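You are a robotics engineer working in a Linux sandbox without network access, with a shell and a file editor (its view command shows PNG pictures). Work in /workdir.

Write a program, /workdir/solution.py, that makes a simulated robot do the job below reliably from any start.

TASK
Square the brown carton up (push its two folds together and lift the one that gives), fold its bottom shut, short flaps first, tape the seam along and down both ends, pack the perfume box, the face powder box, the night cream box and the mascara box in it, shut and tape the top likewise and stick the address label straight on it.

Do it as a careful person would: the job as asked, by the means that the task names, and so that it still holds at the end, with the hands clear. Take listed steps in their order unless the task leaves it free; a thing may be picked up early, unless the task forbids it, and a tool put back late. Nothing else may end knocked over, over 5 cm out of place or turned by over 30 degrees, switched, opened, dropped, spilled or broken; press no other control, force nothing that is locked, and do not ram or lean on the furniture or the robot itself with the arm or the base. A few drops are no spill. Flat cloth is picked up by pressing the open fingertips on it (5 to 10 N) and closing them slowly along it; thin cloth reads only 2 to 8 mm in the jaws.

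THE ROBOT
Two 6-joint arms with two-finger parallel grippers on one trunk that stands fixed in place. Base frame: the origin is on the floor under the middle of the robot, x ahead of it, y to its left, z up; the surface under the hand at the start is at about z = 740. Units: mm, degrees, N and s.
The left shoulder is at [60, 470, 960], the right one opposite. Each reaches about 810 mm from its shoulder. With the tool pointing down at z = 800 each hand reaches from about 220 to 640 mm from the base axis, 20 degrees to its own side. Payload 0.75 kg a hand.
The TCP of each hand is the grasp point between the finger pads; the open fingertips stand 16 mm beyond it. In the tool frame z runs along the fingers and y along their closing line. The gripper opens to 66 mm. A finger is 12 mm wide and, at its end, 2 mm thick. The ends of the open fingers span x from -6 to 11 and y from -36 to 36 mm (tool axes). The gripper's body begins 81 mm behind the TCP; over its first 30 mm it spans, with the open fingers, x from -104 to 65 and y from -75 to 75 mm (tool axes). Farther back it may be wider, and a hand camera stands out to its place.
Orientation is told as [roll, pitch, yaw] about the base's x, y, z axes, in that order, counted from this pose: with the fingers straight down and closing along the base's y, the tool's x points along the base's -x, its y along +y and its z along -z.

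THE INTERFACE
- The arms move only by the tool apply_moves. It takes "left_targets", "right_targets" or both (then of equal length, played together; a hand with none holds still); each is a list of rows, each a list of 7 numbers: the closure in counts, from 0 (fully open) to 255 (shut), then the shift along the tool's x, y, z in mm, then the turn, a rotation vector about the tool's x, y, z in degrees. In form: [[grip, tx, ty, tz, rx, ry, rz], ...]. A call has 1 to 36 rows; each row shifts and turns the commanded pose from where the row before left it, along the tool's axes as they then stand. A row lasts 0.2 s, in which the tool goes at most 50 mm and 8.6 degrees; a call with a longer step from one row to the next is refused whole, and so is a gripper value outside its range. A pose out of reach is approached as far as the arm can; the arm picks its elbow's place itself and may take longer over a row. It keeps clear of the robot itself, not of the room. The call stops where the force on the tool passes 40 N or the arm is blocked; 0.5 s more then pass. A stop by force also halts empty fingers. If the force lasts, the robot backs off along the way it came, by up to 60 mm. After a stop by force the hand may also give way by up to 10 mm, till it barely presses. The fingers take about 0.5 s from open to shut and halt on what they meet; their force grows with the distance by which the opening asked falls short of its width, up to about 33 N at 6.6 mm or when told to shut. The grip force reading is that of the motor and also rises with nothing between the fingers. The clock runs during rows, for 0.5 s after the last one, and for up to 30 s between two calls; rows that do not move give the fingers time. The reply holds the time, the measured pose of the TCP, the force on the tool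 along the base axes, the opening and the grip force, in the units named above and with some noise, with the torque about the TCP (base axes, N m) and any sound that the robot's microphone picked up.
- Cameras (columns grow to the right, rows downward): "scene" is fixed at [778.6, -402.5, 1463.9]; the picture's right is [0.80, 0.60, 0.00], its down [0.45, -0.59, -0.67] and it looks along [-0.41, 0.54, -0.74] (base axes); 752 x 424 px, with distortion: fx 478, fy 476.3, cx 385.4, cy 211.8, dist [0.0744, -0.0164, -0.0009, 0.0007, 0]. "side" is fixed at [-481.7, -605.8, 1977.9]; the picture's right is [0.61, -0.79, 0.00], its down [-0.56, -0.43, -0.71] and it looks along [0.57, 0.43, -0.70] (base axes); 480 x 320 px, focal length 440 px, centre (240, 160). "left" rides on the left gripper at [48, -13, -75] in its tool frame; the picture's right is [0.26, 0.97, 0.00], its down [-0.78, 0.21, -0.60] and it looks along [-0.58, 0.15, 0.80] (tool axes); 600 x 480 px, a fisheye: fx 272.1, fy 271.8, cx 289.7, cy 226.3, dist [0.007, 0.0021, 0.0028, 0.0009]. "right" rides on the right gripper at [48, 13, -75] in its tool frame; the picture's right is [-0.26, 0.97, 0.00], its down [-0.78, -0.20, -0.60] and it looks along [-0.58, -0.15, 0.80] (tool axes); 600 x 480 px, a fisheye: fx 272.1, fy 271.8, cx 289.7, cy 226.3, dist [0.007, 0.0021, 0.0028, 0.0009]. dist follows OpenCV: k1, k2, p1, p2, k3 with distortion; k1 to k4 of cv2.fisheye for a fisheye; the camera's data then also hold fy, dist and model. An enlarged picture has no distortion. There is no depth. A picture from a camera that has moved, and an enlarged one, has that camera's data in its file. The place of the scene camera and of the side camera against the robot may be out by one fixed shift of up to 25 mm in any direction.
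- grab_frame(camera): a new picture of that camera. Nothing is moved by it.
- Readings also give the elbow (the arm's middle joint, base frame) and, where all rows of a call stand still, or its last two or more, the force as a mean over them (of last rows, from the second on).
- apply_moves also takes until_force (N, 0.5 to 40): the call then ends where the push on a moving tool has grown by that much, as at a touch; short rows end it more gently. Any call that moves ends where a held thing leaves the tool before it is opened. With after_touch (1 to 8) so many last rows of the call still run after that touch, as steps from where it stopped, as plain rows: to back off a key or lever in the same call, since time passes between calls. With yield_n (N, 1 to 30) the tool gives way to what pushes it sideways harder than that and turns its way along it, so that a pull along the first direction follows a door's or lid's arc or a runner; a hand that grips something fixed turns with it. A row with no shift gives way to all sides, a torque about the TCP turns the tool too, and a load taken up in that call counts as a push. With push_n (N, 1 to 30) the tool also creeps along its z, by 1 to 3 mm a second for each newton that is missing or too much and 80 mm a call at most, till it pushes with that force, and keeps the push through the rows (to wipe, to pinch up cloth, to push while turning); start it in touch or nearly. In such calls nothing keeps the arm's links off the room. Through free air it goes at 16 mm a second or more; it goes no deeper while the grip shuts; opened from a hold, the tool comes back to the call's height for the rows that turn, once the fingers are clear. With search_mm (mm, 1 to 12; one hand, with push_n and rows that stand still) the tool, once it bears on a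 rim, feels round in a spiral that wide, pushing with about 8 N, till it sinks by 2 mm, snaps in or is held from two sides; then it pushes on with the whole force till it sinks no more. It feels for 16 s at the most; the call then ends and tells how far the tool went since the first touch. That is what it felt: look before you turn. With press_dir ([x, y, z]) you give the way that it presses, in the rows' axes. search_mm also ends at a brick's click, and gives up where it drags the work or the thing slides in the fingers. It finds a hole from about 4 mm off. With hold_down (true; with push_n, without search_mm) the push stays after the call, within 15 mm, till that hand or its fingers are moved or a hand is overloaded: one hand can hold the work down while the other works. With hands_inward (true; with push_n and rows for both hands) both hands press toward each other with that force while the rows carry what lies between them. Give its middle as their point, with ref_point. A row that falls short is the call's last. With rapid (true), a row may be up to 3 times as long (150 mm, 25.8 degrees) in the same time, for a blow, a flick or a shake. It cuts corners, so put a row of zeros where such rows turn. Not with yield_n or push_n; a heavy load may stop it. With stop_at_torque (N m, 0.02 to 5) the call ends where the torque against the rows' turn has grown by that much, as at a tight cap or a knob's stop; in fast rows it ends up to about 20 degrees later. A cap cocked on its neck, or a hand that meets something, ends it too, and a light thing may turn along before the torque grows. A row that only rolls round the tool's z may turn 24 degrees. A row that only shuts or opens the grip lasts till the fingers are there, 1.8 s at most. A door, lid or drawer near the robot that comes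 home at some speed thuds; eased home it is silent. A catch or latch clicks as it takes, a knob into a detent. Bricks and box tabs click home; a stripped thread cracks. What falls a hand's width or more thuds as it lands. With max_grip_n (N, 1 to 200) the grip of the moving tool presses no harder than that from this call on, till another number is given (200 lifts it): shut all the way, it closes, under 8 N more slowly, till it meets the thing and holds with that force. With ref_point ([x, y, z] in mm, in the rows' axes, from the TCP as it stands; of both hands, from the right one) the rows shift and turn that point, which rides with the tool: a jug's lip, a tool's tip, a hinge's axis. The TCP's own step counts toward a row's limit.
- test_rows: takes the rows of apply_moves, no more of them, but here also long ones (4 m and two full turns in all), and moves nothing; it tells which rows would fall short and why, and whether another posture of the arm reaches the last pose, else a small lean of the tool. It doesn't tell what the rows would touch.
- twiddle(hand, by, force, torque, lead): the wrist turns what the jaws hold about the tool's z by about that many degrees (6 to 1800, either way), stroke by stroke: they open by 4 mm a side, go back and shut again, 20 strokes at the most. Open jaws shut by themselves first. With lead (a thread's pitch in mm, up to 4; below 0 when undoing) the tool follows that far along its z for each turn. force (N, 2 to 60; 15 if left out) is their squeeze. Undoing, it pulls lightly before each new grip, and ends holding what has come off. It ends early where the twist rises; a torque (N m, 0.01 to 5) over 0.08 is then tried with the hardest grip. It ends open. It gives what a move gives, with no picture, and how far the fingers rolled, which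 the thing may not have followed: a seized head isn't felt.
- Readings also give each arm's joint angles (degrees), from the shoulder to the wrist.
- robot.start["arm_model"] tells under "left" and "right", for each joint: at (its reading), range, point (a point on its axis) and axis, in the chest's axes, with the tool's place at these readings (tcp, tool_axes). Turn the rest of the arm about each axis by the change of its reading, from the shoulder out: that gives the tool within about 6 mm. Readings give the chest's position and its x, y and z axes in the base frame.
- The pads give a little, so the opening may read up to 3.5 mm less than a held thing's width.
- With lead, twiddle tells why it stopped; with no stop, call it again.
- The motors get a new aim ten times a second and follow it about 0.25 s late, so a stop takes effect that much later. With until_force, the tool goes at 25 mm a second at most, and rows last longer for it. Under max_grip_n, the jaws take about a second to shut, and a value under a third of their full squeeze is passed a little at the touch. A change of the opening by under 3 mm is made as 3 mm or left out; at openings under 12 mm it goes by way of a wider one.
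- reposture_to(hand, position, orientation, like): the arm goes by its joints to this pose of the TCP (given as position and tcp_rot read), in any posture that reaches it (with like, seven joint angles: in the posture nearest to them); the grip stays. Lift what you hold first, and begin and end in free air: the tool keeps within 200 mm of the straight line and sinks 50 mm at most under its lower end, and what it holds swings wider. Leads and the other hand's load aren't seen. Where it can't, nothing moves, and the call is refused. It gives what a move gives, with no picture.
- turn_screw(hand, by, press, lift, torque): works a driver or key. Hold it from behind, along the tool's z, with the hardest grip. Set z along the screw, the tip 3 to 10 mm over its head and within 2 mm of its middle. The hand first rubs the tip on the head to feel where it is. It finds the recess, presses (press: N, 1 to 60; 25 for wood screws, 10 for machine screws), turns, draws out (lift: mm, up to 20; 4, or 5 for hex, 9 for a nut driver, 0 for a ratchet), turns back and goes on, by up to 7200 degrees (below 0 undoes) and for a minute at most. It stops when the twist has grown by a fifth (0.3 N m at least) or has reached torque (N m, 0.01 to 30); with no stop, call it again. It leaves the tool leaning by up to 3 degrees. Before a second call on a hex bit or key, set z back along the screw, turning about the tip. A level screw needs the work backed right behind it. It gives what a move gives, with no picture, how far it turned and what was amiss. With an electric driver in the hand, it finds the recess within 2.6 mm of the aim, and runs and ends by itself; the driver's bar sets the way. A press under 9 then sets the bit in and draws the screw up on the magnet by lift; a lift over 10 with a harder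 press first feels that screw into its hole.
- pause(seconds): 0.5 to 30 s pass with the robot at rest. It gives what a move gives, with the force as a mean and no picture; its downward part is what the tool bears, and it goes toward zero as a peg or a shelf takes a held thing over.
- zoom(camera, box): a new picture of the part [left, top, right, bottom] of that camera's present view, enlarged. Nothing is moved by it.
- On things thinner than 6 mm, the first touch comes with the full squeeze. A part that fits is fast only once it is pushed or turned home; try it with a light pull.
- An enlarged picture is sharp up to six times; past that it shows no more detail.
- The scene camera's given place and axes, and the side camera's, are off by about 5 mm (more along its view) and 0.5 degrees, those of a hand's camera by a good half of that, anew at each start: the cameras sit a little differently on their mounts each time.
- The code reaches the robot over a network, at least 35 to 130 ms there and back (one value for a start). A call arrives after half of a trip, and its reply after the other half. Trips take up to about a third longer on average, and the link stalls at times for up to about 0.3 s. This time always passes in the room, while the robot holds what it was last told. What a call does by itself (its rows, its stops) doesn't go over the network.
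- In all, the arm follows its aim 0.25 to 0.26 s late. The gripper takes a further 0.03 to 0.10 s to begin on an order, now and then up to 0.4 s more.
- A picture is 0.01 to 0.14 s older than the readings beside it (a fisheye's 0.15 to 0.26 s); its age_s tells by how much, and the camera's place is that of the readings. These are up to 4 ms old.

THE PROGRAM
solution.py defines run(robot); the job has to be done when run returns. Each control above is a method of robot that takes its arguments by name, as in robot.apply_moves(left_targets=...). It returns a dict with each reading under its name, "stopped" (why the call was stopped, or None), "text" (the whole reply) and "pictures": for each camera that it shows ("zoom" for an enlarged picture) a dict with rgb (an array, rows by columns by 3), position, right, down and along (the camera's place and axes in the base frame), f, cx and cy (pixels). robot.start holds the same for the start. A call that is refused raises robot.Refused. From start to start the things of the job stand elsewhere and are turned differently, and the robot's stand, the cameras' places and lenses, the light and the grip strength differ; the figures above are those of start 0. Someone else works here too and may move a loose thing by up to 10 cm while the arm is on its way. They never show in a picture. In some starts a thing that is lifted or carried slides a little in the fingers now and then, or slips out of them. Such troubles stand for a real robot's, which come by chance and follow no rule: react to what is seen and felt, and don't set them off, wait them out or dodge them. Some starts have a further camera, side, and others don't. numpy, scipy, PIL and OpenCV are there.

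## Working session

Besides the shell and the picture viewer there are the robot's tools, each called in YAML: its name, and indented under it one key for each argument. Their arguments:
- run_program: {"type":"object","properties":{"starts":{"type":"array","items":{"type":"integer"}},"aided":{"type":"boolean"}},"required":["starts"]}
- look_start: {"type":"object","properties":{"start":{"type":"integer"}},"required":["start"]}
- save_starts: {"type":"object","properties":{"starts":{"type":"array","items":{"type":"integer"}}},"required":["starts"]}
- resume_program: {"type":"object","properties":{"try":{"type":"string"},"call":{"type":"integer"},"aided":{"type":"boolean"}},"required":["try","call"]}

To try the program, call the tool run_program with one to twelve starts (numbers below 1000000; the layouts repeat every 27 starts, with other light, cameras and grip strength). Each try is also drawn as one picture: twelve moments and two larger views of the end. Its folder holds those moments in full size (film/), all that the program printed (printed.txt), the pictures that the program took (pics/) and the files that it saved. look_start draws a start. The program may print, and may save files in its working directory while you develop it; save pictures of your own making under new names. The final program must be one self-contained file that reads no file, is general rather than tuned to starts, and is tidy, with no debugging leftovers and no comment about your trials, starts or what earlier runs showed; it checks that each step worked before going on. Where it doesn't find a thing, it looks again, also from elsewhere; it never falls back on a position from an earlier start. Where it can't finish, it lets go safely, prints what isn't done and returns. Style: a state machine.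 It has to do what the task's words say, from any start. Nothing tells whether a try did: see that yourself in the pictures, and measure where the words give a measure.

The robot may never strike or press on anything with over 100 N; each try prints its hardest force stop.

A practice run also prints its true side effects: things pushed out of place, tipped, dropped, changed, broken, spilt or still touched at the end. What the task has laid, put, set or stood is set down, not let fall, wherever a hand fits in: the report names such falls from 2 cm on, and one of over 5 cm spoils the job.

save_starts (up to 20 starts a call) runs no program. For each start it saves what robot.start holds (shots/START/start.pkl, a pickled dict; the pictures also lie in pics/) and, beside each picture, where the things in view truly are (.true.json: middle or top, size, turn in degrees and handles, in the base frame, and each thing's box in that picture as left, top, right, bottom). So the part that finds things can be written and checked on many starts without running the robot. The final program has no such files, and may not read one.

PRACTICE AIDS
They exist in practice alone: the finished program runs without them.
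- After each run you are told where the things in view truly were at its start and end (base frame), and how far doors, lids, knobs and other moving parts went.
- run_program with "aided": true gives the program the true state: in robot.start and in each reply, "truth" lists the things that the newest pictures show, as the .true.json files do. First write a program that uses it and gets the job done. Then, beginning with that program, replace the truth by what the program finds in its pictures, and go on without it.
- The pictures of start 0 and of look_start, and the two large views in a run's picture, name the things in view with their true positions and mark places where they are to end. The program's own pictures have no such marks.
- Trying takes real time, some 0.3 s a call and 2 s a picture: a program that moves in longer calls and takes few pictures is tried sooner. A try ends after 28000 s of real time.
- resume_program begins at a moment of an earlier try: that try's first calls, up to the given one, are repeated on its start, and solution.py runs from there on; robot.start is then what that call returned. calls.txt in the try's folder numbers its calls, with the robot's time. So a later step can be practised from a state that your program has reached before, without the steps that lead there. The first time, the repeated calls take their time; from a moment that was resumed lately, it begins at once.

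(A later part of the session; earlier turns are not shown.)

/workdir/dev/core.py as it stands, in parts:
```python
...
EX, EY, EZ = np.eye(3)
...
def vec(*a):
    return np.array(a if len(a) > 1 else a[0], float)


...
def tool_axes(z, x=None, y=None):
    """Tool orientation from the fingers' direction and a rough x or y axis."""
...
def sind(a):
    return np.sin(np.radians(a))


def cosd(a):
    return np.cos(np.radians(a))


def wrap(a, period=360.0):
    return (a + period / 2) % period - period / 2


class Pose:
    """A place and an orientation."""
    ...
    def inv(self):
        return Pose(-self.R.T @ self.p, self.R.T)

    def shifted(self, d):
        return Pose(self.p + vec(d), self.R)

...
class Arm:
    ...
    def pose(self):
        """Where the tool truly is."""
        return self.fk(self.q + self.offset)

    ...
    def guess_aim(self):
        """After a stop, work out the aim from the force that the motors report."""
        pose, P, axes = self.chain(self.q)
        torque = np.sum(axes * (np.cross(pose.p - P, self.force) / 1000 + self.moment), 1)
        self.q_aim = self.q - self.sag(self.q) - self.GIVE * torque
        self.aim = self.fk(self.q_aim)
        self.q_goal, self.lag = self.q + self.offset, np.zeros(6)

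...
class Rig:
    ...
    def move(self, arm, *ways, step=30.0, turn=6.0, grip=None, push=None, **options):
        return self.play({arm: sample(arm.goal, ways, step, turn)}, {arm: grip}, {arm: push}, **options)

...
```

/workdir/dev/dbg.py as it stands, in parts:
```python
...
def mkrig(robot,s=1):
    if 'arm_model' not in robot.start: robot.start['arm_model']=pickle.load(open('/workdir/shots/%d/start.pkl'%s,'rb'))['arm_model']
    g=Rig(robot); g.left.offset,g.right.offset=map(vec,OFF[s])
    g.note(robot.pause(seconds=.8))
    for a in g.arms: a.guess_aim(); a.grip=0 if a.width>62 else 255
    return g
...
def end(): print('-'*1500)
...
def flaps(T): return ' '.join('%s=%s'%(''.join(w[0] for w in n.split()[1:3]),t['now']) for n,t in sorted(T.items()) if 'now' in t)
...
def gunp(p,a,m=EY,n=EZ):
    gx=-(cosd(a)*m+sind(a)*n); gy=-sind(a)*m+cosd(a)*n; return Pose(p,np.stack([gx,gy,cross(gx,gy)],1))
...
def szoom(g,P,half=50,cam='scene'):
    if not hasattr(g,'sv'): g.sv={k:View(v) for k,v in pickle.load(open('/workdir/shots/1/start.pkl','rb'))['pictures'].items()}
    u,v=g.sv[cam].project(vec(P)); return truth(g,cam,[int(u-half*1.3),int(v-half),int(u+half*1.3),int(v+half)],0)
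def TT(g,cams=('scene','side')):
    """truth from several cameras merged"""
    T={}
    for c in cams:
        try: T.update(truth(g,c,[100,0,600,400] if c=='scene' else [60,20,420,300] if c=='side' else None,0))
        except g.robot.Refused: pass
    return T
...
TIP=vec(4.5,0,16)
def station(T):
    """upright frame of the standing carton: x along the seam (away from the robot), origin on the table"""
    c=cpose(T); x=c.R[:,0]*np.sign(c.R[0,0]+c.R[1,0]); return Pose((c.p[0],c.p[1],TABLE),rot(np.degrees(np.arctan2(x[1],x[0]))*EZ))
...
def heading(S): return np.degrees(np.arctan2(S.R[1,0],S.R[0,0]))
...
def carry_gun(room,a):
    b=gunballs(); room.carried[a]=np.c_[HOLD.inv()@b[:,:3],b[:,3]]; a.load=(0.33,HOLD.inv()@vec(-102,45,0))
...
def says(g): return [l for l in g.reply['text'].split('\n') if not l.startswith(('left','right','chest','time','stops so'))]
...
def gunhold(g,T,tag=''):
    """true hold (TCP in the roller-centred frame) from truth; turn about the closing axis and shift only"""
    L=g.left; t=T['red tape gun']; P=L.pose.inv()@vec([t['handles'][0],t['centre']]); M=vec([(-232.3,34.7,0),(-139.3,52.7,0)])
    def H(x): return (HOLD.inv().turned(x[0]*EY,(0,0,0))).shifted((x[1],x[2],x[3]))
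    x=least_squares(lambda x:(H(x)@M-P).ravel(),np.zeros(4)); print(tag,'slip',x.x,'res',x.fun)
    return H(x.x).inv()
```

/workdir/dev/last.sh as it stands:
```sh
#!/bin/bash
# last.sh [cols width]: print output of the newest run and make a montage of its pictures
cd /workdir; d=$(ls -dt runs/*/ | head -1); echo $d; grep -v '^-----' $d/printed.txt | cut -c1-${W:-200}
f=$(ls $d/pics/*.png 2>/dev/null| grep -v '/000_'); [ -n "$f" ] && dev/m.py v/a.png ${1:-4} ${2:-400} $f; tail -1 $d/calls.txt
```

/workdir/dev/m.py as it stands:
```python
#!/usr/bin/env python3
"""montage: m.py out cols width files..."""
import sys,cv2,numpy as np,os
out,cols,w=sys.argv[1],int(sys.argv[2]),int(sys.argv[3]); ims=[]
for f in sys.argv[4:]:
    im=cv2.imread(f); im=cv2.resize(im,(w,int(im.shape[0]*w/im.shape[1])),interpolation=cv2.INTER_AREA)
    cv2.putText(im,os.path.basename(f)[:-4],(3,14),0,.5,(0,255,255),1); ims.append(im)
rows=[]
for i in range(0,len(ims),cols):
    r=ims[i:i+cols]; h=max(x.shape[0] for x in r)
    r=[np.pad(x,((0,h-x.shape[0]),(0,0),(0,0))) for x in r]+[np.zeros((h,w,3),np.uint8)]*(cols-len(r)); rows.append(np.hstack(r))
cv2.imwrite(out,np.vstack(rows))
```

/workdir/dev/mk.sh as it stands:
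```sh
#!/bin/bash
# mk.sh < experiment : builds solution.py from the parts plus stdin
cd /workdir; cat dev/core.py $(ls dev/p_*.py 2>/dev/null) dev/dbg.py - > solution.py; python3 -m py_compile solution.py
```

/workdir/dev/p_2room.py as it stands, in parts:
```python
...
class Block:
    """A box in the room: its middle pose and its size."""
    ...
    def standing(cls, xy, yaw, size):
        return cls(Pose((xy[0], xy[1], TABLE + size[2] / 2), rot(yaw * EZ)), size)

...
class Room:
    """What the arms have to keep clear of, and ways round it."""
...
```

```bash
cd /workdir && awk '/^def run/{p=1} p' runs/050_start1/solution.py; cat runs/050_start1/printed.txt | grep -v '^-----' | cut -c1-220; ls runs/050_start1 runs/050_start1/pics; awk '/^def run/{p=1} p' runs/049_start1/solution.py; awk '/^def run/{p=1} p' runs/040_start1/solution.py
```

```text
def run(robot):
    g=mkrig(robot); L,R=g.arms; room=Room(g)
    T=TT(g); H=gunhold(g,T,'start'); globals()['HOLD']=H; carry_gun(room,L); L.guess_aim(); S=station(T); room.blocks['carton']=Block.standing(S.p,heading(S),(208,148,170))
    W=lambda s,z,a: S@gunp((s,0,z),a,EX)@H; RC=H.inv().p
    def rep(t,pic=1):
        print(t,S.inv()@(L.pose@RC),S.R.T@L.force,says(g))
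        if pic: T=szoom(g,L.pose@RC,55,'side'); print('    ',flaps(T))
    for D in (2,4,6):
        g.move(L,W(-90,178,75),step=3,push=(S.R@(D,0,-4),RC)); rep('D%d'%D,0)
    g.move(L,W(-80,178,75),step=3,push=(S.R@(4,0,-7),RC)); rep('top')
    print(room.gaps(R,R.q+R.offset,None,room.partner(R)))
    P2=S@Pose((-20,-56,166),tool_axes((0,sind(45),-cosd(45)),x=-EZ))@Pose(-TIP)
    g.move(R,R.pose.shifted((0,0,15)),step=5); T=TT(g,('side',)); print('R off',flaps(T))
    g.move(R,P2.shifted((0,0,15)),step=15); g.move(R,P2,P2,step=5,push=((0,0,-12),TIP)); print(room.gaps(R,R.q+R.offset,None,room.partner(R)))
    for s,a in ((-40,72),(0,70),(40,65),(80,55),(100,48)):
        g.move(L,W(s,178,a),step=5,push=(S.R@(4,0,-5),RC)); rep(s,s in(0,100))
    aa=np.linspace(0,90,9)
    g.play({L:[W(104+12*sind(a),166+12*cosd(a),48-a/15) for a in aa]},pushes={L:[(S.R@(4*cosd(a)-4*sind(a),0,-4*sind(a)-4*cosd(a)),RC) for a in aa]}); rep('over')
    for z in (140,112):
        g.move(L,W(116,z,40),step=4,push=(S.R@(-4,0,-4),RC)); rep(z)
    for a in (48,54,60,66):
        g.move(L,W(116,112,a),turn=2,push=(S.R@(-4,0,-4),RC)); rep('cut %d'%a)
    g.move(L,W(150,112,66),step=4); rep('away')
    T=TT(g); gunhold(g,T); print(flaps(T))
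    end()
start slip [ 2.8 -0.5 -1.8 -0.5] res [-0.1  0.1  0.1  0.1 -0.1 -0.1]
D2 [-102.8   -0.1  170.5] [-1.9 -3.8  0.2] []
D4 [-97.2   0.7 170.4] [-2.4 -2.8  0. ] []
D6 [-87.5   1.9 170.6] [-3.6 -3.2  0. ] []
top [-84.4   5.8 155.5] [-6.1  3.3 -3.3] ['heard: rip']
     bb=90.3 bt=1.1 bw=90.6 fb=90.3 lb=90.0 lt=-1.2 lw=89.4 rb=90.0
{'table': np.float64(161.14131249301067), 'deck': np.float64(176.08618698224063), 'carton': np.float64(-8.858687506989327), 'other arm': np.float64(12.223632588261154)}
R off bb=89.9 bw=90.6 fb=90.0 lb=89.7 lw=89.4 rb=89.7 rt=-0.0 rw=89.4
{'table': np.float64(160.9617095918237), 'deck': np.float64(193.33515377918275), 'carton': np.float64(-9.038290408176294), 'other arm': np.float64(23.836150494224533)}
-40 [-13.9   7.3 157.1] [-4.5  4.  -5. ] []
0 [  0.6   4.3 156.9] [-8.4  5.1 -3.8] ['heard: rip']
     bb=90.1 bt=-1.3 bw=90.5 fb=89.9 lb=89.8 rb=89.8 rt=-0.0 rw=89.5
40 [ 25.   -1.6 159.6] [-11.    4.5  -4.5] []
80 [103.5   5.1 166.9] [-6.9  3.9 -0.2] ['heard: rip, rip, rip']
100 [126.5   6.2 163.2] [-9.1  5.7 -2.1] ['heard: rip']
     bb=90.3 bt=-1.1 bw=92.8 fb=90.3 lb=90.0 rb=90.0 rt=-0.0 rw=87.2
Traceback (most recent call last):
  File "solution.py", line 687, in run
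    g.play({L:[W(104+12*sind(a),166+12*cosd(a),48-a/15) for a in aa]},pushes={L:[(S.R@(4*cosd(a)-4*sind(a),0,-4*sind(a)-4*cosd(a)),RC) for a in aa]}); rep('over')
    ~~~~~~^^^^^^^^^^^^^^^^^^^^^^^^^^^^^^^^^^^^^^^^^^^^^^^^^^^^^^^^^^^^^^^^^^^^^^^^^^^^^^^^^^^^^^^^^^^^^^^^^^^^^^^^^^^^^^^^^^^^^^^^^^^^^^^^^^^^^^^^^^^
  File "solution.py", line 289, in play
    rows = {arm: arm.rows(padded(track), padded((grips or {}).get(arm)), padded((pushes or {}).get(arm)))
                 ~~~~~~~~^^^^^^^^^^^^^^^^^^^^^^^^^^^^^^^^^^^^^^^^^^^^^^^^^^^^^^^^^^^^^^^^^^^^^^^^^^^^^^^^
  File "solution.py", line 221, in rows
    raise Trouble("the %s arm does not reach %s" % (self.name, goal.p.round()))
<run_path>.Trouble: the left arm does not reach [ 643.  116. 1060.]
runs/050_start1:
calls.txt
film
film.png
pics
printed.txt
solution.py

runs/050_start1/pics:
309_zoom.json
309_zoom.png
311_zoom.json
311_zoom.png
312_zoom.json
312_zoom.png
317_zoom.json
317_zoom.png
319_zoom.json
319_zoom.png
325_zoom.json
325_zoom.png
329_zoom.json
329_zoom.png
def run(robot):
    g=mkrig(robot); L,R=g.arms; room=Room(g); L.guess_aim()
    T=TT(g); H=gunhold(g,T,'start'); globals()['HOLD']=H; carry_gun(room,L); L.guess_aim(); S=station(T); room.blocks['carton']=Block.standing(S.p,heading(S),(208,148,170))
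    W=lambda s,z,a: S@gunp((s,0,z),a,EX)@H; A=70; RC=H.inv().p
    w=[W(-140,116,A),W(-116,116,A),W(-116,166,A),W(-104,178,75),W(0,178,70)]
    path,qs,gap=room.choose(L,[dense(w)],but=('carton',)); print(qs[0],qs[-1],gap,room.gaps(L,qs[0],None,room.partner(L)))
    room.travel(L,qs[0]); g.move(L,L.goal,free=True); gunhold(g,TT(g))
    def rep(t,pic=1):
        print(t,S.inv()@(L.pose@RC),S.R.T@L.force,says(g))
        if pic: szoom(g,S@vec(-90,0,140),45)
    g.move(L,W(-116,106,A),W(-116,106,A),step=5,push=(S.R@(1,0,0),RC)); rep('wall',0)
    for z,f in ((116,1),(126,2.5),(136,4),(146,6),(160,6)):
        g.move(L,W(-116,z,A),step=4,push=(S.R@(f,0,0),RC)); rep('up %s'%f,z>150)
    aa=np.linspace(0,90,9)
    g.play({L:[W(-104-12*cosd(a),166+12*sind(a),A) for a in aa]},pushes={L:[(S.R@(4*cosd(a),0,-5*sind(a)**3),RC) for a in aa]}); rep('over')
    g.move(L,W(-75,178,75),step=5,push=((0,0,-6),RC)); rep('top')
    T=TT(g); gunhold(g,T); print(flaps(T))
    end()
def run(robot):
    g=mkrig(robot); L,R=g.arms; room=Room(g)
    T=TT(g); S=station(T); print(S,heading(S),flaps(T))
    room.blocks['carton']=Block.standing(S.p,heading(S),(208,148,232))
    def at(a,f,off=0,s=-35):
        n=EY*a.side; lam=np.interp(f,[0,90],[55,40]); up=-n*sind(f)+EZ*cosd(f); out=n*cosd(f)+EZ*sind(f)
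        return S@Pose(vec(s,70*a.side,162)+up*52+out*(6+off),tool_axes(-n*sind(lam)-EZ*cosd(lam),x=-EZ))@Pose(-TIP)
    def F(a,f,N): return (S.R@(-N*(EY*a.side*cosd(f)+EZ*sind(f))),TIP)
    reach(room,R,[at(R,26,50),at(R,26),at(R,45),at(R,90)],255); reach(room,L,[at(L,0,50),at(L,0),at(L,45),at(L,90)],255)
    g.move_both([at(L,0,10)],[at(R,26,10)],free=True)
    K=[(0,26,0,0),(6,52,5,6),(35,66,7,7),(65,80,7,7),(90,90,7,7)]
    for k0,k1 in zip(K,K[1:]):
        ks=[vec(k0)+(vec(k1)-k0)*t for t in list(np.linspace(0,1,7))+[1]]
        g.play({a:[at(a,k[i]) for k in ks] for i,a in enumerate(g.arms)},pushes={a:[F(a,k[i],k[2+i]) for k in ks] for i,a in enumerate(g.arms)})
        T=TT(g,('side',)); print(k1,flaps(T),L.force,L.pose.p-L.goal.p,R.force,R.pose.p-R.goal.p)
    g.play({R:[at(R,f) for f in np.linspace(90,25,10)]}); T=TT(g); S=station(T); print(flaps(T),S,heading(S))
    def H1(f): return S@Pose(vec(62,-50,162)+vec(0,sind(f),cosd(f))*50+vec(0,-cosd(f),sind(f))*4,tool_axes((cosd(54)*cosd(48),sind(54)*cosd(48),-sind(48)),x=-EZ))@Pose(-TIP)
    g.move(R,H1(25),grip=0,free=True); fs=list(np.linspace(25,90,12))+[90]
    g.play({R:[H1(f) for f in fs]},pushes={R:[((0,0,-np.interp(f,[45,90],[0,12])),TIP) for f in fs]})
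    T=TT(g,('side',)); print('hold',flaps(T),R.force,R.pose.p-R.goal.p)
    g.move(L,L.goal.back(60)); T=TT(g); S=station(T); print('L off',flaps(T),S,heading(S),R.force,R.pose.p-R.goal.p)
    room.blocks['carton']=Block.standing(S.p,heading(S),(208,148,170))
    take_gun(g,room); show(g,'gun')
    w=[gunp((-135,0,116),68,EX),gunp((-116,0,116),68,EX),gunp((-116,0,166),68,EX),gunp((-104,0,178),75,EX),gunp((60,0,178),70,EX),gunp((104,0,178),50,EX),gunp((116,0,111),45,EX)]
    print(reach(room,L,[S@p@HOLD for p in w])); g.move(L,L.goal,free=True); T=TT(g); print(T['red tape gun'],S@w[0]@vec(-139.3,52.7,0))
    end()
```

View /workdir/v/a.png

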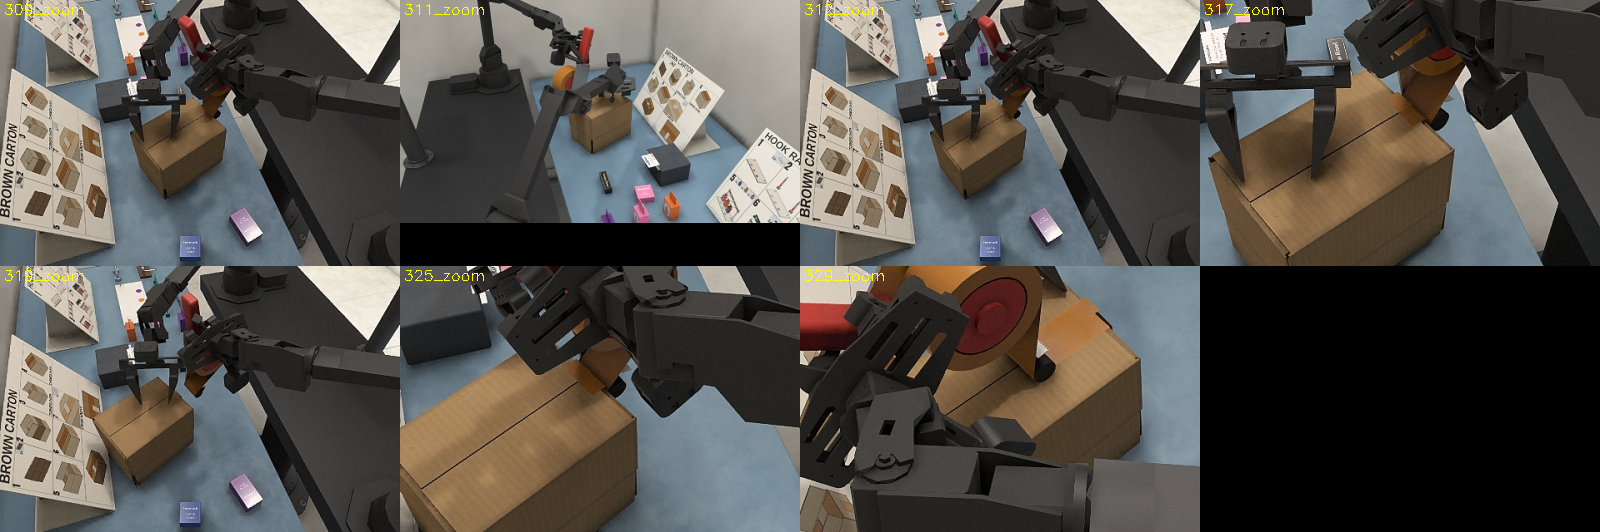

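View /workdir/start0/pics/000_scene.png

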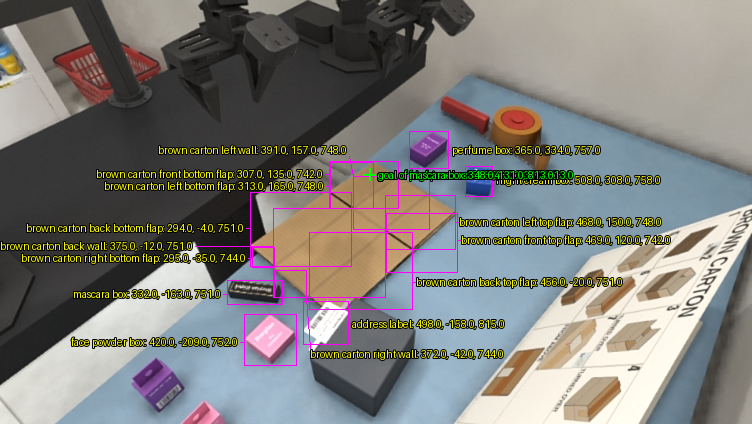

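```bash
cd /workdir && for r in 045 049; do echo == $r; grep -v '^-----' runs/${r}_start1/printed.txt | cut -c1-200; done; awk '/^def run/{p=1} p' runs/045_start1/solution.py; tail -32 runs/050_start1/calls.txt | cut -c1-150
```

```text
== 045
start slip [ 2.   0.3 -2.6  1.5] res [-0.5 -0.8  0.2  0.5  0.8 -0.2]
[  93.6   22.6  110.4 -118.6   44.5  -88.3] -0.7382224694866864 {'table': np.float64(97.9328979989326), 'deck': np.float64(-0.7382224694866864), 'carton': np.float64(32.99989089760854), 'other arm': n
None [ 38.4   4.3  88.  -44.4  24.1   9. ] []
 slip [15.1 -1.   0.8  0.1] res [-0.3 -0.7  0.2  0.3  0.7 -0.2]
None [ 60.6   6.3  83.5 -35.   15.6 -19.7] []
 slip [15.4 -1.5  1.2  0.3] res [-0.2 -0.7  0.1  0.2  0.7 -0.1]
None [ 76.8   2.3  74.  -24.6  46.3 -32.2] []
 slip [15.4 -1.9  1.4  1. ] res [-0.1 -0.1  0.1  0.1  0.1 -0.1]
None [  93.6   22.6  110.4 -118.6   44.5  -88.3] []
 slip [14.8 -1.   0.2  1.8] res [-0.1 -0.6  0.1  0.1  0.6 -0.1]
 slip [13.7 -0.4 -0.8  2. ] res [ 0.1 -0.2 -0.  -0.1  0.2  0. ]
wall [-112.3    1.   119.5] [-7.9 -5.3 -5.8] ['heard: rip']
up [-108.     2.3  159.5] [-4.2 -1.4 -9. ] ['heard: rip']
 slip [12.9 -0.8 -1.8  1. ] res [ 0.4  3.1 -0.3 -0.4 -3.1  0.3]
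bb=90.3 bt=1.3 bw=90.6 fb=90.3 lb=90.0 lt=-1.2 lw=89.4 rb=90.0 rw=89.4
== 049
start slip [ 1.9  1.4  1.1 -0.3] res [-0.  -0.6  0.   0.   0.6 -0. ]
[ 52.2   8.7 108.8 -77.8 -23.2 -90.9] [  34.1   15.6   86.4 -107.6  -41.5  -63.5] 94.46886646914531 {'table': np.float64(103.00019917783334), 'deck': np.float64(94.46886646914531), 'carton': np.float6
refused [ 69.5  -6.7 114.2 -41.9  -4.7 -21.7] it found no way there; nothing moved
travel left refused [ 74.8 -10.7 110.  -15.3   3.3  18.9] [ 52.2   8.7 108.8 -77.8 -23.2 -90.9]
 slip [ 0.1 -1.7 -1.5  0.5] res [-0.5 -0.9  0.2  0.5  0.9 -0.2]
wall [-121.9   -0.5  108. ] [-3.7  4.6 -1.7] []
up 1 [-121.3   -0.1  113.7] [-0.8 -1.7 -7.7] []
up 2.5 [-119.1   -0.6  123.4] [-1.3 -2.7 -7.6] []
up 4 [-116.6    1.1  131.6] [-2.9 -1.8 -8.3] []
up 6 [-113.2    1.4  141.5] [-4.  -0.5 -7.9] ['heard: rip']
up 6 [-113.1    0.7  155.6] [-4.2 -1.6 -8.4] ['heard: rip']
over [-109.1    2.1  171.8] [-3.1  4.5 -2.7] []
top [-105.4    0.4  173.9] [-6.1  3.7 -1.8] ['heard: rip']
 slip [ 0.8 -2.  -2.5 -0.2] res [-0.2 -0.1  0.1  0.2  0.1 -0.1]
bb=90.3 bt=1.1 bw=90.6 fb=90.3 lb=90.0 lt=-1.2 lw=89.4 rb=90.0
def run(robot):
    g=mkrig(robot); L,R=g.arms; room=Room(g); carry_gun(room,L); L.guess_aim()
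    T=TT(g); gunhold(g,T,'start'); S=station(T); room.blocks['carton']=Block.standing(S.p,heading(S),(208,148,170))
    W=lambda s,z,a,H=HOLD: S@gunp((s,0,z),a,EX)@H; A=135
    w=[W(-150,116,A),W(-116,116,A),W(-116,166,A)]
    path,qs,gap=room.choose(L,[dense(w)],but=('carton',)); print(qs[0],gap,room.gaps(L,qs[0],None,room.partner(L)))
    for q in room.route(L,qs[0]):
        print(g.swing(L,q),q,says(g)); gunhold(g,TT(g,('scene',)))
    g.move(L,L.goal,free=True); H=gunhold(g,TT(g)); RC=H.inv().p
    g.move(L,W(-135,116,A,H),step=8,free=True)
    def rep(t): print(t,S.inv()@(L.pose@RC),S.R.T@L.force,says(g)); szoom(g,S@vec(-90,0,140),45); 
    g.move(L,W(-116,116,A,H),W(-116,116,A,H),step=5,push=(S.R@(7,0,0),RC)); rep('wall')
    g.move(L,W(-116,160,A,H),step=5,push=(S.R@(7,0,0),RC)); rep('up')
    T=TT(g); gunhold(g,T); print(flaps(T))
    end()
245 400.2 s apply_moves
246 401.4 s apply_moves
247 402.6 s apply_moves
248 403.8 s apply_moves
249 405.0 s apply_moves
250 406.4 s apply_moves
251 406.5 s zoom
252 409.0 s apply_moves
253 409.1 s zoom
254 410.3 s apply_moves
255 410.4 s zoom
256 410.5 s zoom
257 410.6 s zoom
258 412.0 s pause
259 412.1 s zoom
260 412.2 s zoom
261 413.4 s apply_moves
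262 414.3 s apply_moves
263 415.1 s apply_moves
264 416.5 s apply_moves
265 416.6 s zoom
266 417.8 s apply_moves
267 417.9 s zoom
268 420.0 s apply_moves
269 421.8 s apply_moves
270 424.6 s apply_moves
271 427.2 s apply_moves
272 427.3 s zoom
273 430.4 s apply_moves
274 434.0 s apply_moves
275 436.7 s apply_moves
276 436.8 s zoom
```

```bash
cd /workdir && for r in 032 033 034 037 038 039; do echo == $r; awk '/^def run/{p=1} p' runs/${r}_start1/solution.py; done
```

```text
== 032
def run(robot):
    g=mkrig(robot); L,R=g.arms
    box=[170,60,520,330]; C=(-1,0,16); X=460
    # drag
    p=Pose((395,60,752),tool_axes((0,0,-1),y=(0,1,0))).back(16)
    go(g,L,p.shifted((0,0,50)),0); g.move(L,p,step=12,push=((0,0,-7),(4,0,16))); g.move(L,p.shifted((X-395,0,0)),step=12,push=((0,0,-7),(4,0,16)))
    g.move(L,p.shifted((X-395,0,70)),grip=255); T=truth(g,'scene',box,0); print(walls(T))
    def tl(y,z,t): return Pose((X,y,z),tool_axes((0,-sind(t),-cosd(t)),y=(1,0,0)))@Pose(-vec(C))
    def tr(y,z,t): return Pose((X,y,z),tool_axes((0,sind(t),-cosd(t)),y=(-1,0,0)))@Pose(-vec(C))
    y0=T['c left wall']['centre'][1]+70; a,b=19,22
    l0=tl(y0+12,740+11*sind(a),a); r0=tr(y0-352,740+11*sind(b),b)
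    go(g,L,l0.shifted((0,0,60))); go(g,R,r0.shifted((0,0,60)),255)
    g.move_both([l0.shifted((0,0,12))],[r0.shifted((0,0,12))],step=15,free=True)
    g.play({L:sample(L.goal,[l0],4)+[l0]*2,R:sample(R.goal,[r0],4)+[r0]*2},pushes={L:((0,0,-8),C),R:((0,0,-8),C)})
    zl,zr=(L.pose@C)[2],(R.pose@C)[2]; print(zl,zr)
    l1=tl(y0,zl,a); r1=tr(y0-340,zr+5.7,b)
    g.play({L:sample(L.goal,[l1],3),R:sample(R.goal,[r1.shifted((0,-10,0)),r1],3)},pushes={L:((0,0,-2),C)})
    for F in (10,25):
        g.play({L:[l1]*3,R:[r1]*3},pushes={L:((0,-F,-2),C),R:((0,F,0),C)}); print(F,L.pose@C,R.pose@C,truth(g,'scene',box,0)['c left wall']['now'])
    tip=R.pose@C; tl0=L.pose@C
    def arc(t): return tr(tip[1]+140*(cosd(2)-cosd(t)),tip[2]+140*(sind(t)-sind(2)),b)
    a0=2
    for t,F,lam in ((8,25,19),(16,18,19),(30,10,25),(45,6,38),(60,4,40),(75,3,40),(90,2,40),(103,2,45)):
        P={L:((0,-F,-3),C),R:((0,F,0),C)}; l2=tl(tl0[1],zl+11*(sind(lam)-sind(a)),lam)
        s=g.play({L:[L.goal.toward(l2,x) for x in np.linspace(0,1,6)[1:]],R:[arc(x) for x in np.linspace(a0,t,6)[1:]]+[arc(t)]},pushes=P); a0=t
        T=truth(g,'scene',box,0); print(t,F,s,L.pose.p-l2.p,R.pose.p-arc(t).p,L.force,R.force,flaps(T))
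    g.play({R:[arc(x) for x in np.linspace(a0,40,12)]}); T=truth(g,'scene',box,0); print(flaps(T))
    g.move_both([L.goal.shifted((0,10,10)),L.goal.shifted((-40,60,160))],[R.goal.shifted((0,-15,20)),R.goal.shifted((-60,-40,80))])
    T=TT(g); print(flaps(T),walls(T))
    end()
== 033
def run(robot):
    g=mkrig(robot); L,R=g.arms
    g.swing(L,vec(0,-20,100,0,80,0),grip=0)
    T=TT(g); c=vec(T['c back wall']['centre'])
    ps=55; G=Pose(c+(-116+15,-44,0),tool_axes((cosd(ps),sind(ps),0),x=(1,0,0)))
    pre=G.back(55); pre=pre.turned(-pre.R[:,0]*8*np.sign(pre.R[2,1])*-1,pre.p); print(G,pre,R.postures(G),R.q)
    if pre.R[2,2]>0: pre=G.back(55); pre=pre.turned(-pre.R[:,0]*8*np.sign(pre.R[2,1]),pre.p)
    go(g,R,pre.shifted((0,-30,90)),60); g.move(R,pre,free=True); TT(g)
    g.move(R,G,step=12); g.set_grip(R,255); show(g,'grip',[R]); T=TT(g); print(flaps(T))
    G1=Pose((G.p[0]+40,G.p[1],1015),G.R); g.move(R,G1,step=15); T=TT(g); print(flaps(T))
    G2=Pose((492,-14,1015),rot(90*EY)@G.R); print(R.postures(G2),R.q)
    g.move(R,G2,step=15,turn=5); T=TT(g); print(flaps(T),walls(T))
    G3=G2.shifted((0,0,957-1015)); g.move(R,G3,step=8); T=TT(g); print(flaps(T),walls(T))
    g.set_grip(R,150); g.move(R,G3.shifted((0,-20,50)),G3.shifted((-60,-150,80))); T=TT(g); print(flaps(T),walls(T))
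    end()
== 034
def run(robot):
    g=mkrig(robot); L,R=g.arms; C=vec(4,0,16)
    T=TT(g,('side',)); H=vec(T['c back wall']['centre'])+(-1.7,100,15); t0=T['c right wall']['now']
    def at(t,off=0):
        n=vec(cosd(t),sind(t),0); d=vec(-sind(t),cosd(t),0); m=vec(cosd(t/2+45),sind(t/2+45),0)
        return Pose(H+d*105+n*(7+off),tool_axes(-m*sind(65)-EZ*cosd(65),x=-EZ))@Pose(-C)
    go(g,L,at(t0,40).shifted((0,0,60)),255); g.move(L,at(t0,20),free=True)
    for top in (100,115,130,145):
        g.play({L:[at(t) for t in np.arange(t0,top+1,4)]}); T=TT(g,('side',)); print(top,flaps(T),L.force)
        g.play({L:[at(t) for t in np.arange(top,t0-1,-4)]}); T=TT(g,('side',)); print('  back',flaps(T),L.force)
    end()
== 037
def run(robot):
    g=mkrig(robot); L,R=g.arms; C=vec(4,0,16)
    T=TT(g,('side',)); print(flaps(T)); Hs={L:vec(T['c left bottom flap']['pivot']),R:vec(T['c right bottom flap']['pivot'])}; n0=unit(Hs[L]-Hs[R]); print(Hs.values())
    def at(a,f,off=0):
        n=n0*a.side; lam=np.interp(f,[0,90,135],[55,30,22]); up=-n*sind(f)+EZ*cosd(f); out=n*cosd(f)+EZ*sind(f)
        return Pose(Hs[a]+up*48+out*(5+off)+EX*6,tool_axes(-n*sind(lam)-EZ*cosd(lam),x=-EX))@Pose(-C)
    for a in g.arms: g.move(a,a.goal.shifted((0,40*a.side,30))); print(enter(g,a,[at(a,0,70),at(a,0),at(a,90),at(a,135)],255))
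    g.move_both([at(L,0,15)],[at(R,0,15)],free=True)
    for top in (30,60,90,115,135):
        g.play({a:[at(a,t) for t in np.arange(0,top+1,5)] for a in g.arms}); T=TT(g,('side',)); print(top,flaps(T),L.force,L.pose.p-L.goal.p,R.force,R.pose.p-R.goal.p)
        g.play({a:[at(a,t) for t in np.arange(top,-1,-8)]+[at(a,0,10)] for a in g.arms}); T=TT(g,('side',)); print('  back',flaps(T),T['c back wall']['centre'])
    g.note(robot.pause(seconds=20)); T=TT(g,('side',)); print('  later',flaps(T))
    end()
== 038
def run(robot):
    g=mkrig(robot); L,R=g.arms; room=Room(g)
    g.move_both([L.goal.shifted((0,40,60))],[R.goal.shifted((0,-40,60))])
    T=TT(g); S=station(T); print(S,heading(S),flaps(T))
    room.blocks['carton']=Block.standing(S.p,heading(S),(208,148,232))
    room.travel(L,vec(0,-20,100,0,80,0),255)
    def G(S,z=217): return S@Pose((-30,-72,z),tool_axes((sind(30),0,-cosd(30)),x=-EZ))
    S1=Pose((430,40,TABLE),rot(25*EZ))
    ways=[G(S,280),G(S),G(S,222)]+[G(S.toward(S1,t),222) for t in np.linspace(0,1,8)]+[G(S1),G(S1,280)]
    reach(room,R,ways,100); g.move(R,ways[1],step=12); g.set_grip(R,255); print(R.width)
    g.move(R,*ways[2:-1],step=12,turn=4); g.set_grip(R,170); g.move(R,ways[-1],step=15)
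    T=TT(g); S=station(T); print(S,heading(S),flaps(T)); room.blocks['carton']=Block.standing(S.p,heading(S),(208,148,232))
    def at(a,f,off=0,s=-35):
        n=EY*a.side; lam=np.interp(f,[0,90],[55,40]); up=-n*sind(f)+EZ*cosd(f); out=n*cosd(f)+EZ*sind(f)
        return S@Pose(vec(s,70*a.side,162)+up*50+out*(6+off),tool_axes(-n*sind(lam)-EZ*cosd(lam),x=-EZ))@Pose(-TIP)
    def F(a,f,N): return (S.R@(-N*(EY*a.side*cosd(f)+EZ*sind(f))),TIP)
    for a in (R,L): reach(room,a,[at(a,0,50),at(a,0),at(a,45),at(a,90)],255)
    g.move_both([at(L,0,12)],[at(R,0,12)],free=True)
    for f0,f1 in ((0,15),(15,30),(30,60),(60,90)):
        fs=list(np.linspace(f0,f1,7))+[f1]
        g.play({a:[at(a,f) for f in fs] for a in g.arms},pushes={a:[F(a,f,4) for f in fs] for a in g.arms})
        T=TT(g,('side',)); print(f1,flaps(T),L.force,L.pose.p-L.goal.p,R.force,R.pose.p-R.goal.p)
    g.play({R:[at(R,f) for f in np.linspace(90,30,10)]}); T=TT(g); print(flaps(T),station(T),heading(station(T)))
    end()
== 039
def run(robot):
    g=mkrig(robot); L,R=g.arms; room=Room(g); R.grip=170
    T=TT(g); S=station(T); print(S,heading(S),flaps(T))
    room.blocks['carton']=Block.standing(S.p,heading(S),(208,148,232))
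    def G(f,d=0): return S@Pose((-70,-72,162+50),tool_axes((sind(50),0,-cosd(50)),x=-EZ)).back(d).turned(-f*EX,(0,-70,162))
    reach(room,R,[G(0,70),G(0),G(20),G(40),G(65),G(65,70)],100); g.move(R,G(0),step=12); g.set_grip(R,255); print(R.width)
    def P(z): return S@Pose((0,10,z),tool_axes((0,-sind(15),-cosd(15)),x=-EZ))@Pose(-TIP)
    reach(room,L,[P(260),P(150)],70); print(L.width)
    g.move(L,P(200),free=True); g.move(L,P(178),step=8); g.set_grip(L,0); T=TT(g,('side',)); print(flaps(T),L.width,L.force)
    for z in (170,162,154,146):
        g.move(L,P(z),step=3,push=((0,0,-6),TIP)); T=TT(g,('side',)); print(z,flaps(T),L.width,L.force,L.pose.p-L.goal.p)
    for f in (15,35):
        g.move(R,G(f),turn=3); T=TT(g,('side',)); print(f,flaps(T),R.width,R.force,R.pose.p-R.goal.p)
    g.set_grip(L,110); g.move(L,P(260)); T=TT(g,('side',)); print('L out',flaps(T))
    g.move(L,P(260).shifted((-50,120,20)))
    for f in (50,65):
        g.move(R,G(f),turn=3); T=TT(g,('side',)); print(f,flaps(T),R.width,R.force,R.pose.p-R.goal.p)
    g.move(R,G(40),turn=3); g.set_grip(R,200); g.move(R,G(40,70),step=12); T=TT(g); print('R out',flaps(T),station(T),heading(station(T)))
    end()
```

```bash
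cd /workdir && cat >> dev/dbg.py <<'E'
def trueroller(T,S):
    t=T.get('red tape gun')
    if not t or not t.get('handles'): return None
    h,c=S.inv()@vec([t['handles'][0],t['centre']]); d=c-h; a=np.degrees(np.arctan2(-d[2],-d[0])); 
    for sg in (1,):
        G=gunp((0,0,0),0,EX); e=G.R@vec(93,18,0); a0=np.degrees(np.arctan2(-e[2],-e[0])); al=a-a0
        G=gunp((0,0,0),al,EX); r=c-G@vec(-139.3,52.7,0); r[1]=c[1]+d[1]*1.45
    return np.r_[r,wrap(al)]
E
dev/mk.sh <<'E'
def run(robot):
    g=mkrig(robot); L,R=g.arms; room=Room(g)
    T=TT(g); H=gunhold(g,T,'start'); globals()['HOLD']=H; carry_gun(room,L); L.guess_aim(); S=station(T); room.blocks['carton']=Block.standing(S.p,heading(S),(208,148,170))
    W=lambda s,z,a: S@gunp((s,0,z),a,EX)@H; RC=H.inv().p
    def rep(t,pic=0):
        T=TT(g,('scene',)); 
        print(t,'read',S.inv()@(L.pose@RC),'true',trueroller(T,S),'F',S.R.T@L.force,'w',L.width,'c',S.inv()@station(T).p,says(g))
        if pic: T=szoom(g,L.pose@RC,55,'side')
    rep('start')
    g.move(L,W(-112,192,75),step=4); rep('lift',1)
    g.move(L,W(-90,192,75),step=4); rep('fwd',1)
    g.move(L,W(-90,178,75),step=3,push=(S.R@(0,0,-3),RC)); rep('down',1)
    g.move(L,W(-60,178,75),step=4,push=(S.R@(1,0,-3),RC)); rep('-60',1)
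    P2=S@Pose((-20,-56,166),tool_axes((0,sind(45),-cosd(45)),x=-EZ))@Pose(-TIP)
    g.move(R,R.pose.shifted((0,0,15)),step=5); T=TT(g,('side',)); print('R off',flaps(T))
    g.move(R,P2.shifted((0,0,15)),step=15); g.move(R,P2,P2,step=5,push=((0,0,-12),TIP)); rep('hold2')
    for s,a in ((-30,72),(10,70),(50,65),(90,55)):
        g.move(L,W(s,178,a),step=5,push=(S.R@(1,0,-3),RC)); rep(s,s in(10,90))
    end()
E
```

```text
(no output)
```

resume_program:
  try: "049_start1"
  call: 257
  aided: true

```text
start 1: the program ran to its end; ended at 439 s after 31 calls; force stops 0; side effects: pc carton back bottom is still touched; pc gun is still touched; picture: runs/051_start1/film.png
truly, at the start (base frame, mm): perfume box middle [323.0, 280.0, 757.0], turned 13.0 degrees; brown carton inside top [355.0, 105.0, 813.0], turned -90.0 degrees; face powder box middle [459.0, -317.0, 752.0], turned -10.0 degrees; night cream box middle [473.0, 291.0, 758.0], turned 164.0 degrees; mascara box middle [359.0, -225.0, 751.0], turned 175.0 degrees; address label middle [513.0, -240.0, 815.0], turned -90.0 degrees; brown carton left bottom flap middle [318.0, 135.0, 748.0], turned to 0.0 degrees (shut 90.0, open 0.0); brown carton front bottom flap middle [314.0, 105.0, 742.0], turned to 0.0 degrees (shut 90.0, open 0.0); brown carton left wall middle [395.0, 135.0, 748.0], turned to 2.0 degrees (shut 90.0, open 0.0); brown carton back bottom flap middle [314.0, -35.0, 751.0], turned to 0.0 degrees (shut 90.0, open 0.0); brown carton right bottom flap middle [318.0, -65.0, 744.0], turned to -0.0 degrees (shut 90.0, open 0.0); brown carton left top flap middle [472.0, 135.0, 748.0], turned to 0.0 degrees (shut 90.0, open 0.0); brown carton front top flap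 middle [476.0, 105.0, 742.0], turned to 0.0 degrees (shut 90.0, open 0.0); brown carton back wall middle [395.0, -35.0, 751.0], turned to 178.0 degrees (shut 90.0, open 0.0); brown carton right wall middle [395.0, -65.0, 744.0], turned to 2.0 degrees (shut 90.0, open 0.0); brown carton back top flap middle [476.0, -35.0, 751.0], turned to 0.0 degrees (shut 90.0, open 0.0)
truly, at the end (base frame, mm): brown carton middle [404.0, 108.0, 856.0], turned -158.0 degrees; perfume box middle [323.0, 280.0, 757.0], turned 13.0 degrees; brown carton inside top [430.0, 41.0, 896.0], turned -158.0 degrees; face powder box middle [459.0, -317.0, 752.0], turned -10.0 degrees; night cream box middle [472.0, 292.0, 758.0], turned 163.0 degrees; mascara box middle [359.0, -225.0, 751.0], turned 175.0 degrees; address label middle [513.0, -240.0, 815.0], turned -90.0 degrees; brown carton back bottom flap middle [443.0, 7.0, 902.0], turned to 90.3 degrees (shut 90.0, open 0.0); brown carton back wall middle [456.0, -26.0, 856.0], turned to 90.6 degrees (shut 90.0, open 0.0); red tape gun middle [548.0, 87.0, 1060.0], turned -160.0 degrees; brown carton right bottom flap middle [368.0, 16.0, 898.0], turned to 90.0 degrees (shut 90.0, open 0.0); brown carton front bottom flap middle [417.0, 75.0, 902.0], turned to 90.3 degrees (shut 90.0, open 0.0); brown carton left bottom flap middle [491.0, 66.0, 898.0], turned to 90.0 degrees (shut 90.0, open 0.0); brown carton right wall middle [335.0, 3.0, 856.0], turned to 89.4 degrees (shut 90.0, open 0.0); brown carton back top flap middle [455.0, -25.0, 775.0], turned to 1.7 degrees (shut 90.0, open 0.0); brown carton left wall middle [525.0, 78.0, 856.0], turned to 89.4 degrees (shut 90.0, open 0.0)
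truly, parts that move: brown carton left bottom flap turns from 90 (shut) to 0 (open) degrees: 0 at the start, 0 to 125.4 on the way, 90 at the end; brown carton front bottom flap turns from 90 (shut) to 0 (open) degrees: 0 at the start, 0 to 90.3 on the way, 90.3 at the end; brown carton left wall turns from 90 (shut) to 0 (open) degrees: 2 at the start, 2 to 135 on the way, 89.4 at the end; brown carton back bottom flap turns from 90 (shut) to 0 (open) degrees: 0 at the start, -0.9 to 90.3 on the way, 90.3 at the end; brown carton right bottom flap turns from 90 (shut) to 0 (open) degrees: -0 at the start, -0 to 119.8 on the way, 90 at the end; brown carton left top flap turns from 90 (shut) to 0 (open) degrees: 0 at the start, -1.3 to 0 on the way, -1.2 at the end; brown carton front top flap turns from 90 (shut) to 0 (open) degrees: 0 at the start, -1.9 to 4.1 on the way, 4.1 at the end; brown carton back wall turns from 90 (shut) to 0 (open) degrees: 178 at the start, 45 to 178 on the way, 90.6 at the end
ad [-84.3   3.1 178.9] true [-83.1   5.5 178.5  77.1] F [-2.3  5.2 -5. ] w 21.8 c [-0.1 -0.   0. ] []
down read [-84.2  -1.3 177.6] true [-85.2   0.3 177.   75.7] F [1.4 0.4 8.2] w 21.8 c [-0.1 -0.   0. ] []
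-60 read [-60.4  -2.2 178. ] true [-60.8   0.5 176.9  75.2] F [-3.1  3.4  5.3] w 21.8 c [-0.1 -0.   0. ] ['heard: rip']
R off bb=90.3 bt=1.2 bw=90.6 fb=90.3 lb=90.0 lt=-1.2 lw=89.4 rb=90.0
hold2 read [-57.8  -1.4 177.6] true [-57.3   0.2 177.   75.7] F [-2.3  3.2  5.3] w 21.8 c [-0.6  2.2  0. ] []
-30 read [-29.5  -2.1 178.1] true [-28.7   0.7 177.3  72.7] F [-3.3  2.7  4.4] w 21.8 c [-0.5  0.3  0. ] ['heard: rip']
10 read [ 10.2  -3.  178.3] true [ 11.1   0.6 177.1  70.7] F [-4.   3.   4.7] w 21.8 c [-0.6 -0.3  0. ] ['heard: rip, rip']
50 read [ 49.8  -2.  178.4] true [ 51.1   2.4 176.3  65.8] F [-5.1  2.7  2.6] w 21.8 c [-0.6 -0.3  0. ] ['heard: rip']
90 read [ 90.4  -1.6 178. ] true [ 92.3   1.3 175.1  55.9] F [-6.6  4.5  2.8] w 21.8 c [-0.3 -1.2  0. ] ['heard: rip, rip, rip']
------------------------------------------------------------------------------------------------------------------------------------------------------------------------------------------------------------------------------------------------------------------------------------------------------------------------------------------------------------------------------------------------------------------------------------------------------------------------------------------------------------------------------------------------------------------------------------------------------------------------------------------------------------------------------------------------------------------------------------------------------------------------------------------------------------------------------------------------------------------------------------------------------------------------------------------------------------------------------------------------------------------------------------------------------------------------------------------------------------------------------------------------------------------------------------------------------------------------------------------------------------------------------------------------------------------------------------------------------------------------------------------------------------------------------------------------------------------------------------------------------------------------------------------------------------
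```

```bash
cd /workdir && dev/last.sh 4 400 | head -5; ls runs/051_start1/pics; cat runs/051_start1/calls.txt | tail -32 | tr '\n' ';'
```

```text
runs/051_start1/
start slip [-2.   1.  -1.3 13.4] res [-0.2  1.3  0.1  0.2 -1.3 -0.1]
start read [-105.4    0.5  167.5] true [-111.     0.4  167.1   69.2] F [-5.1  4.  -1.9] w 22.0 c [-0.1 -0.   0. ] []
lift read [-106.7    2.9  177.1] true [-106.4    4.9  176.3   76.6] F [ 2.9 -6.3 -4.4] w 21.8 c [-0.1 -0.   0. ] []
fwd read [-84.3   3.1 178.9] true [-83.1   5.5 178.5  77.1] F [-2.3  5.2 -5. ] w 21.8 c [-0.1 -0.   0. ] []
293_zoom.json
293_zoom.png
295_zoom.json
295_zoom.png
296_zoom.json
296_zoom.png
298_zoom.json
298_zoom.png
300_zoom.json
300_zoom.png
301_zoom.json
301_zoom.png
303_zoom.json
303_zoom.png
304_zoom.json
304_zoom.png
306_zoom.json
306_zoom.png
307_zoom.json
307_zoom.png
309_zoom.json
309_zoom.png
310_zoom.json
310_zoom.png
312_zoom.json
312_zoom.png
315_zoom.json
315_zoom.png
317_zoom.json
317_zoom.png
319_zoom.json
319_zoom.png
320_zoom.json
320_zoom.png
323_zoom.json
323_zoom.png
325_zoom.json
325_zoom.png
326_zoom.json
326_zoom.png
257 410.9 s zoom;258 412.3 s pause;259 412.4 s zoom;260 412.5 s zoom;261 412.6 s zoom;262 415.3 s apply_moves;263 415.4 s zoom;264 415.5 s zoom;265 417.3 s apply_moves;266 417.4 s zoom;267 417.5 s zoom;268 419.1 s apply_moves;269 419.2 s zoom;270 419.3 s zoom;271 421.5 s apply_moves;272 421.6 s zoom;273 421.7 s zoom;274 422.9 s apply_moves;275 423.0 s zoom;276 425.2 s apply_moves;277 426.9 s apply_moves;278 427.0 s zoom;279 429.3 s apply_moves;280 429.6 s zoom;281 432.2 s apply_moves;282 432.3 s zoom;283 432.4 s zoom;284 435.4 s apply_moves;285 435.5 s zoom;286 439.1 s apply_moves;287 439.2 s zoom;288 439.3 s zoom;
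```

```bash
cd /workdir/runs/051_start1/pics && ../../../dev/m.py /workdir/v/a.png 3 500 298_zoom.png 301_zoom.png 304_zoom.png 307_zoom.png 320_zoom.png 326_zoom.png; cd /workdir
```

```text
(no output)
```

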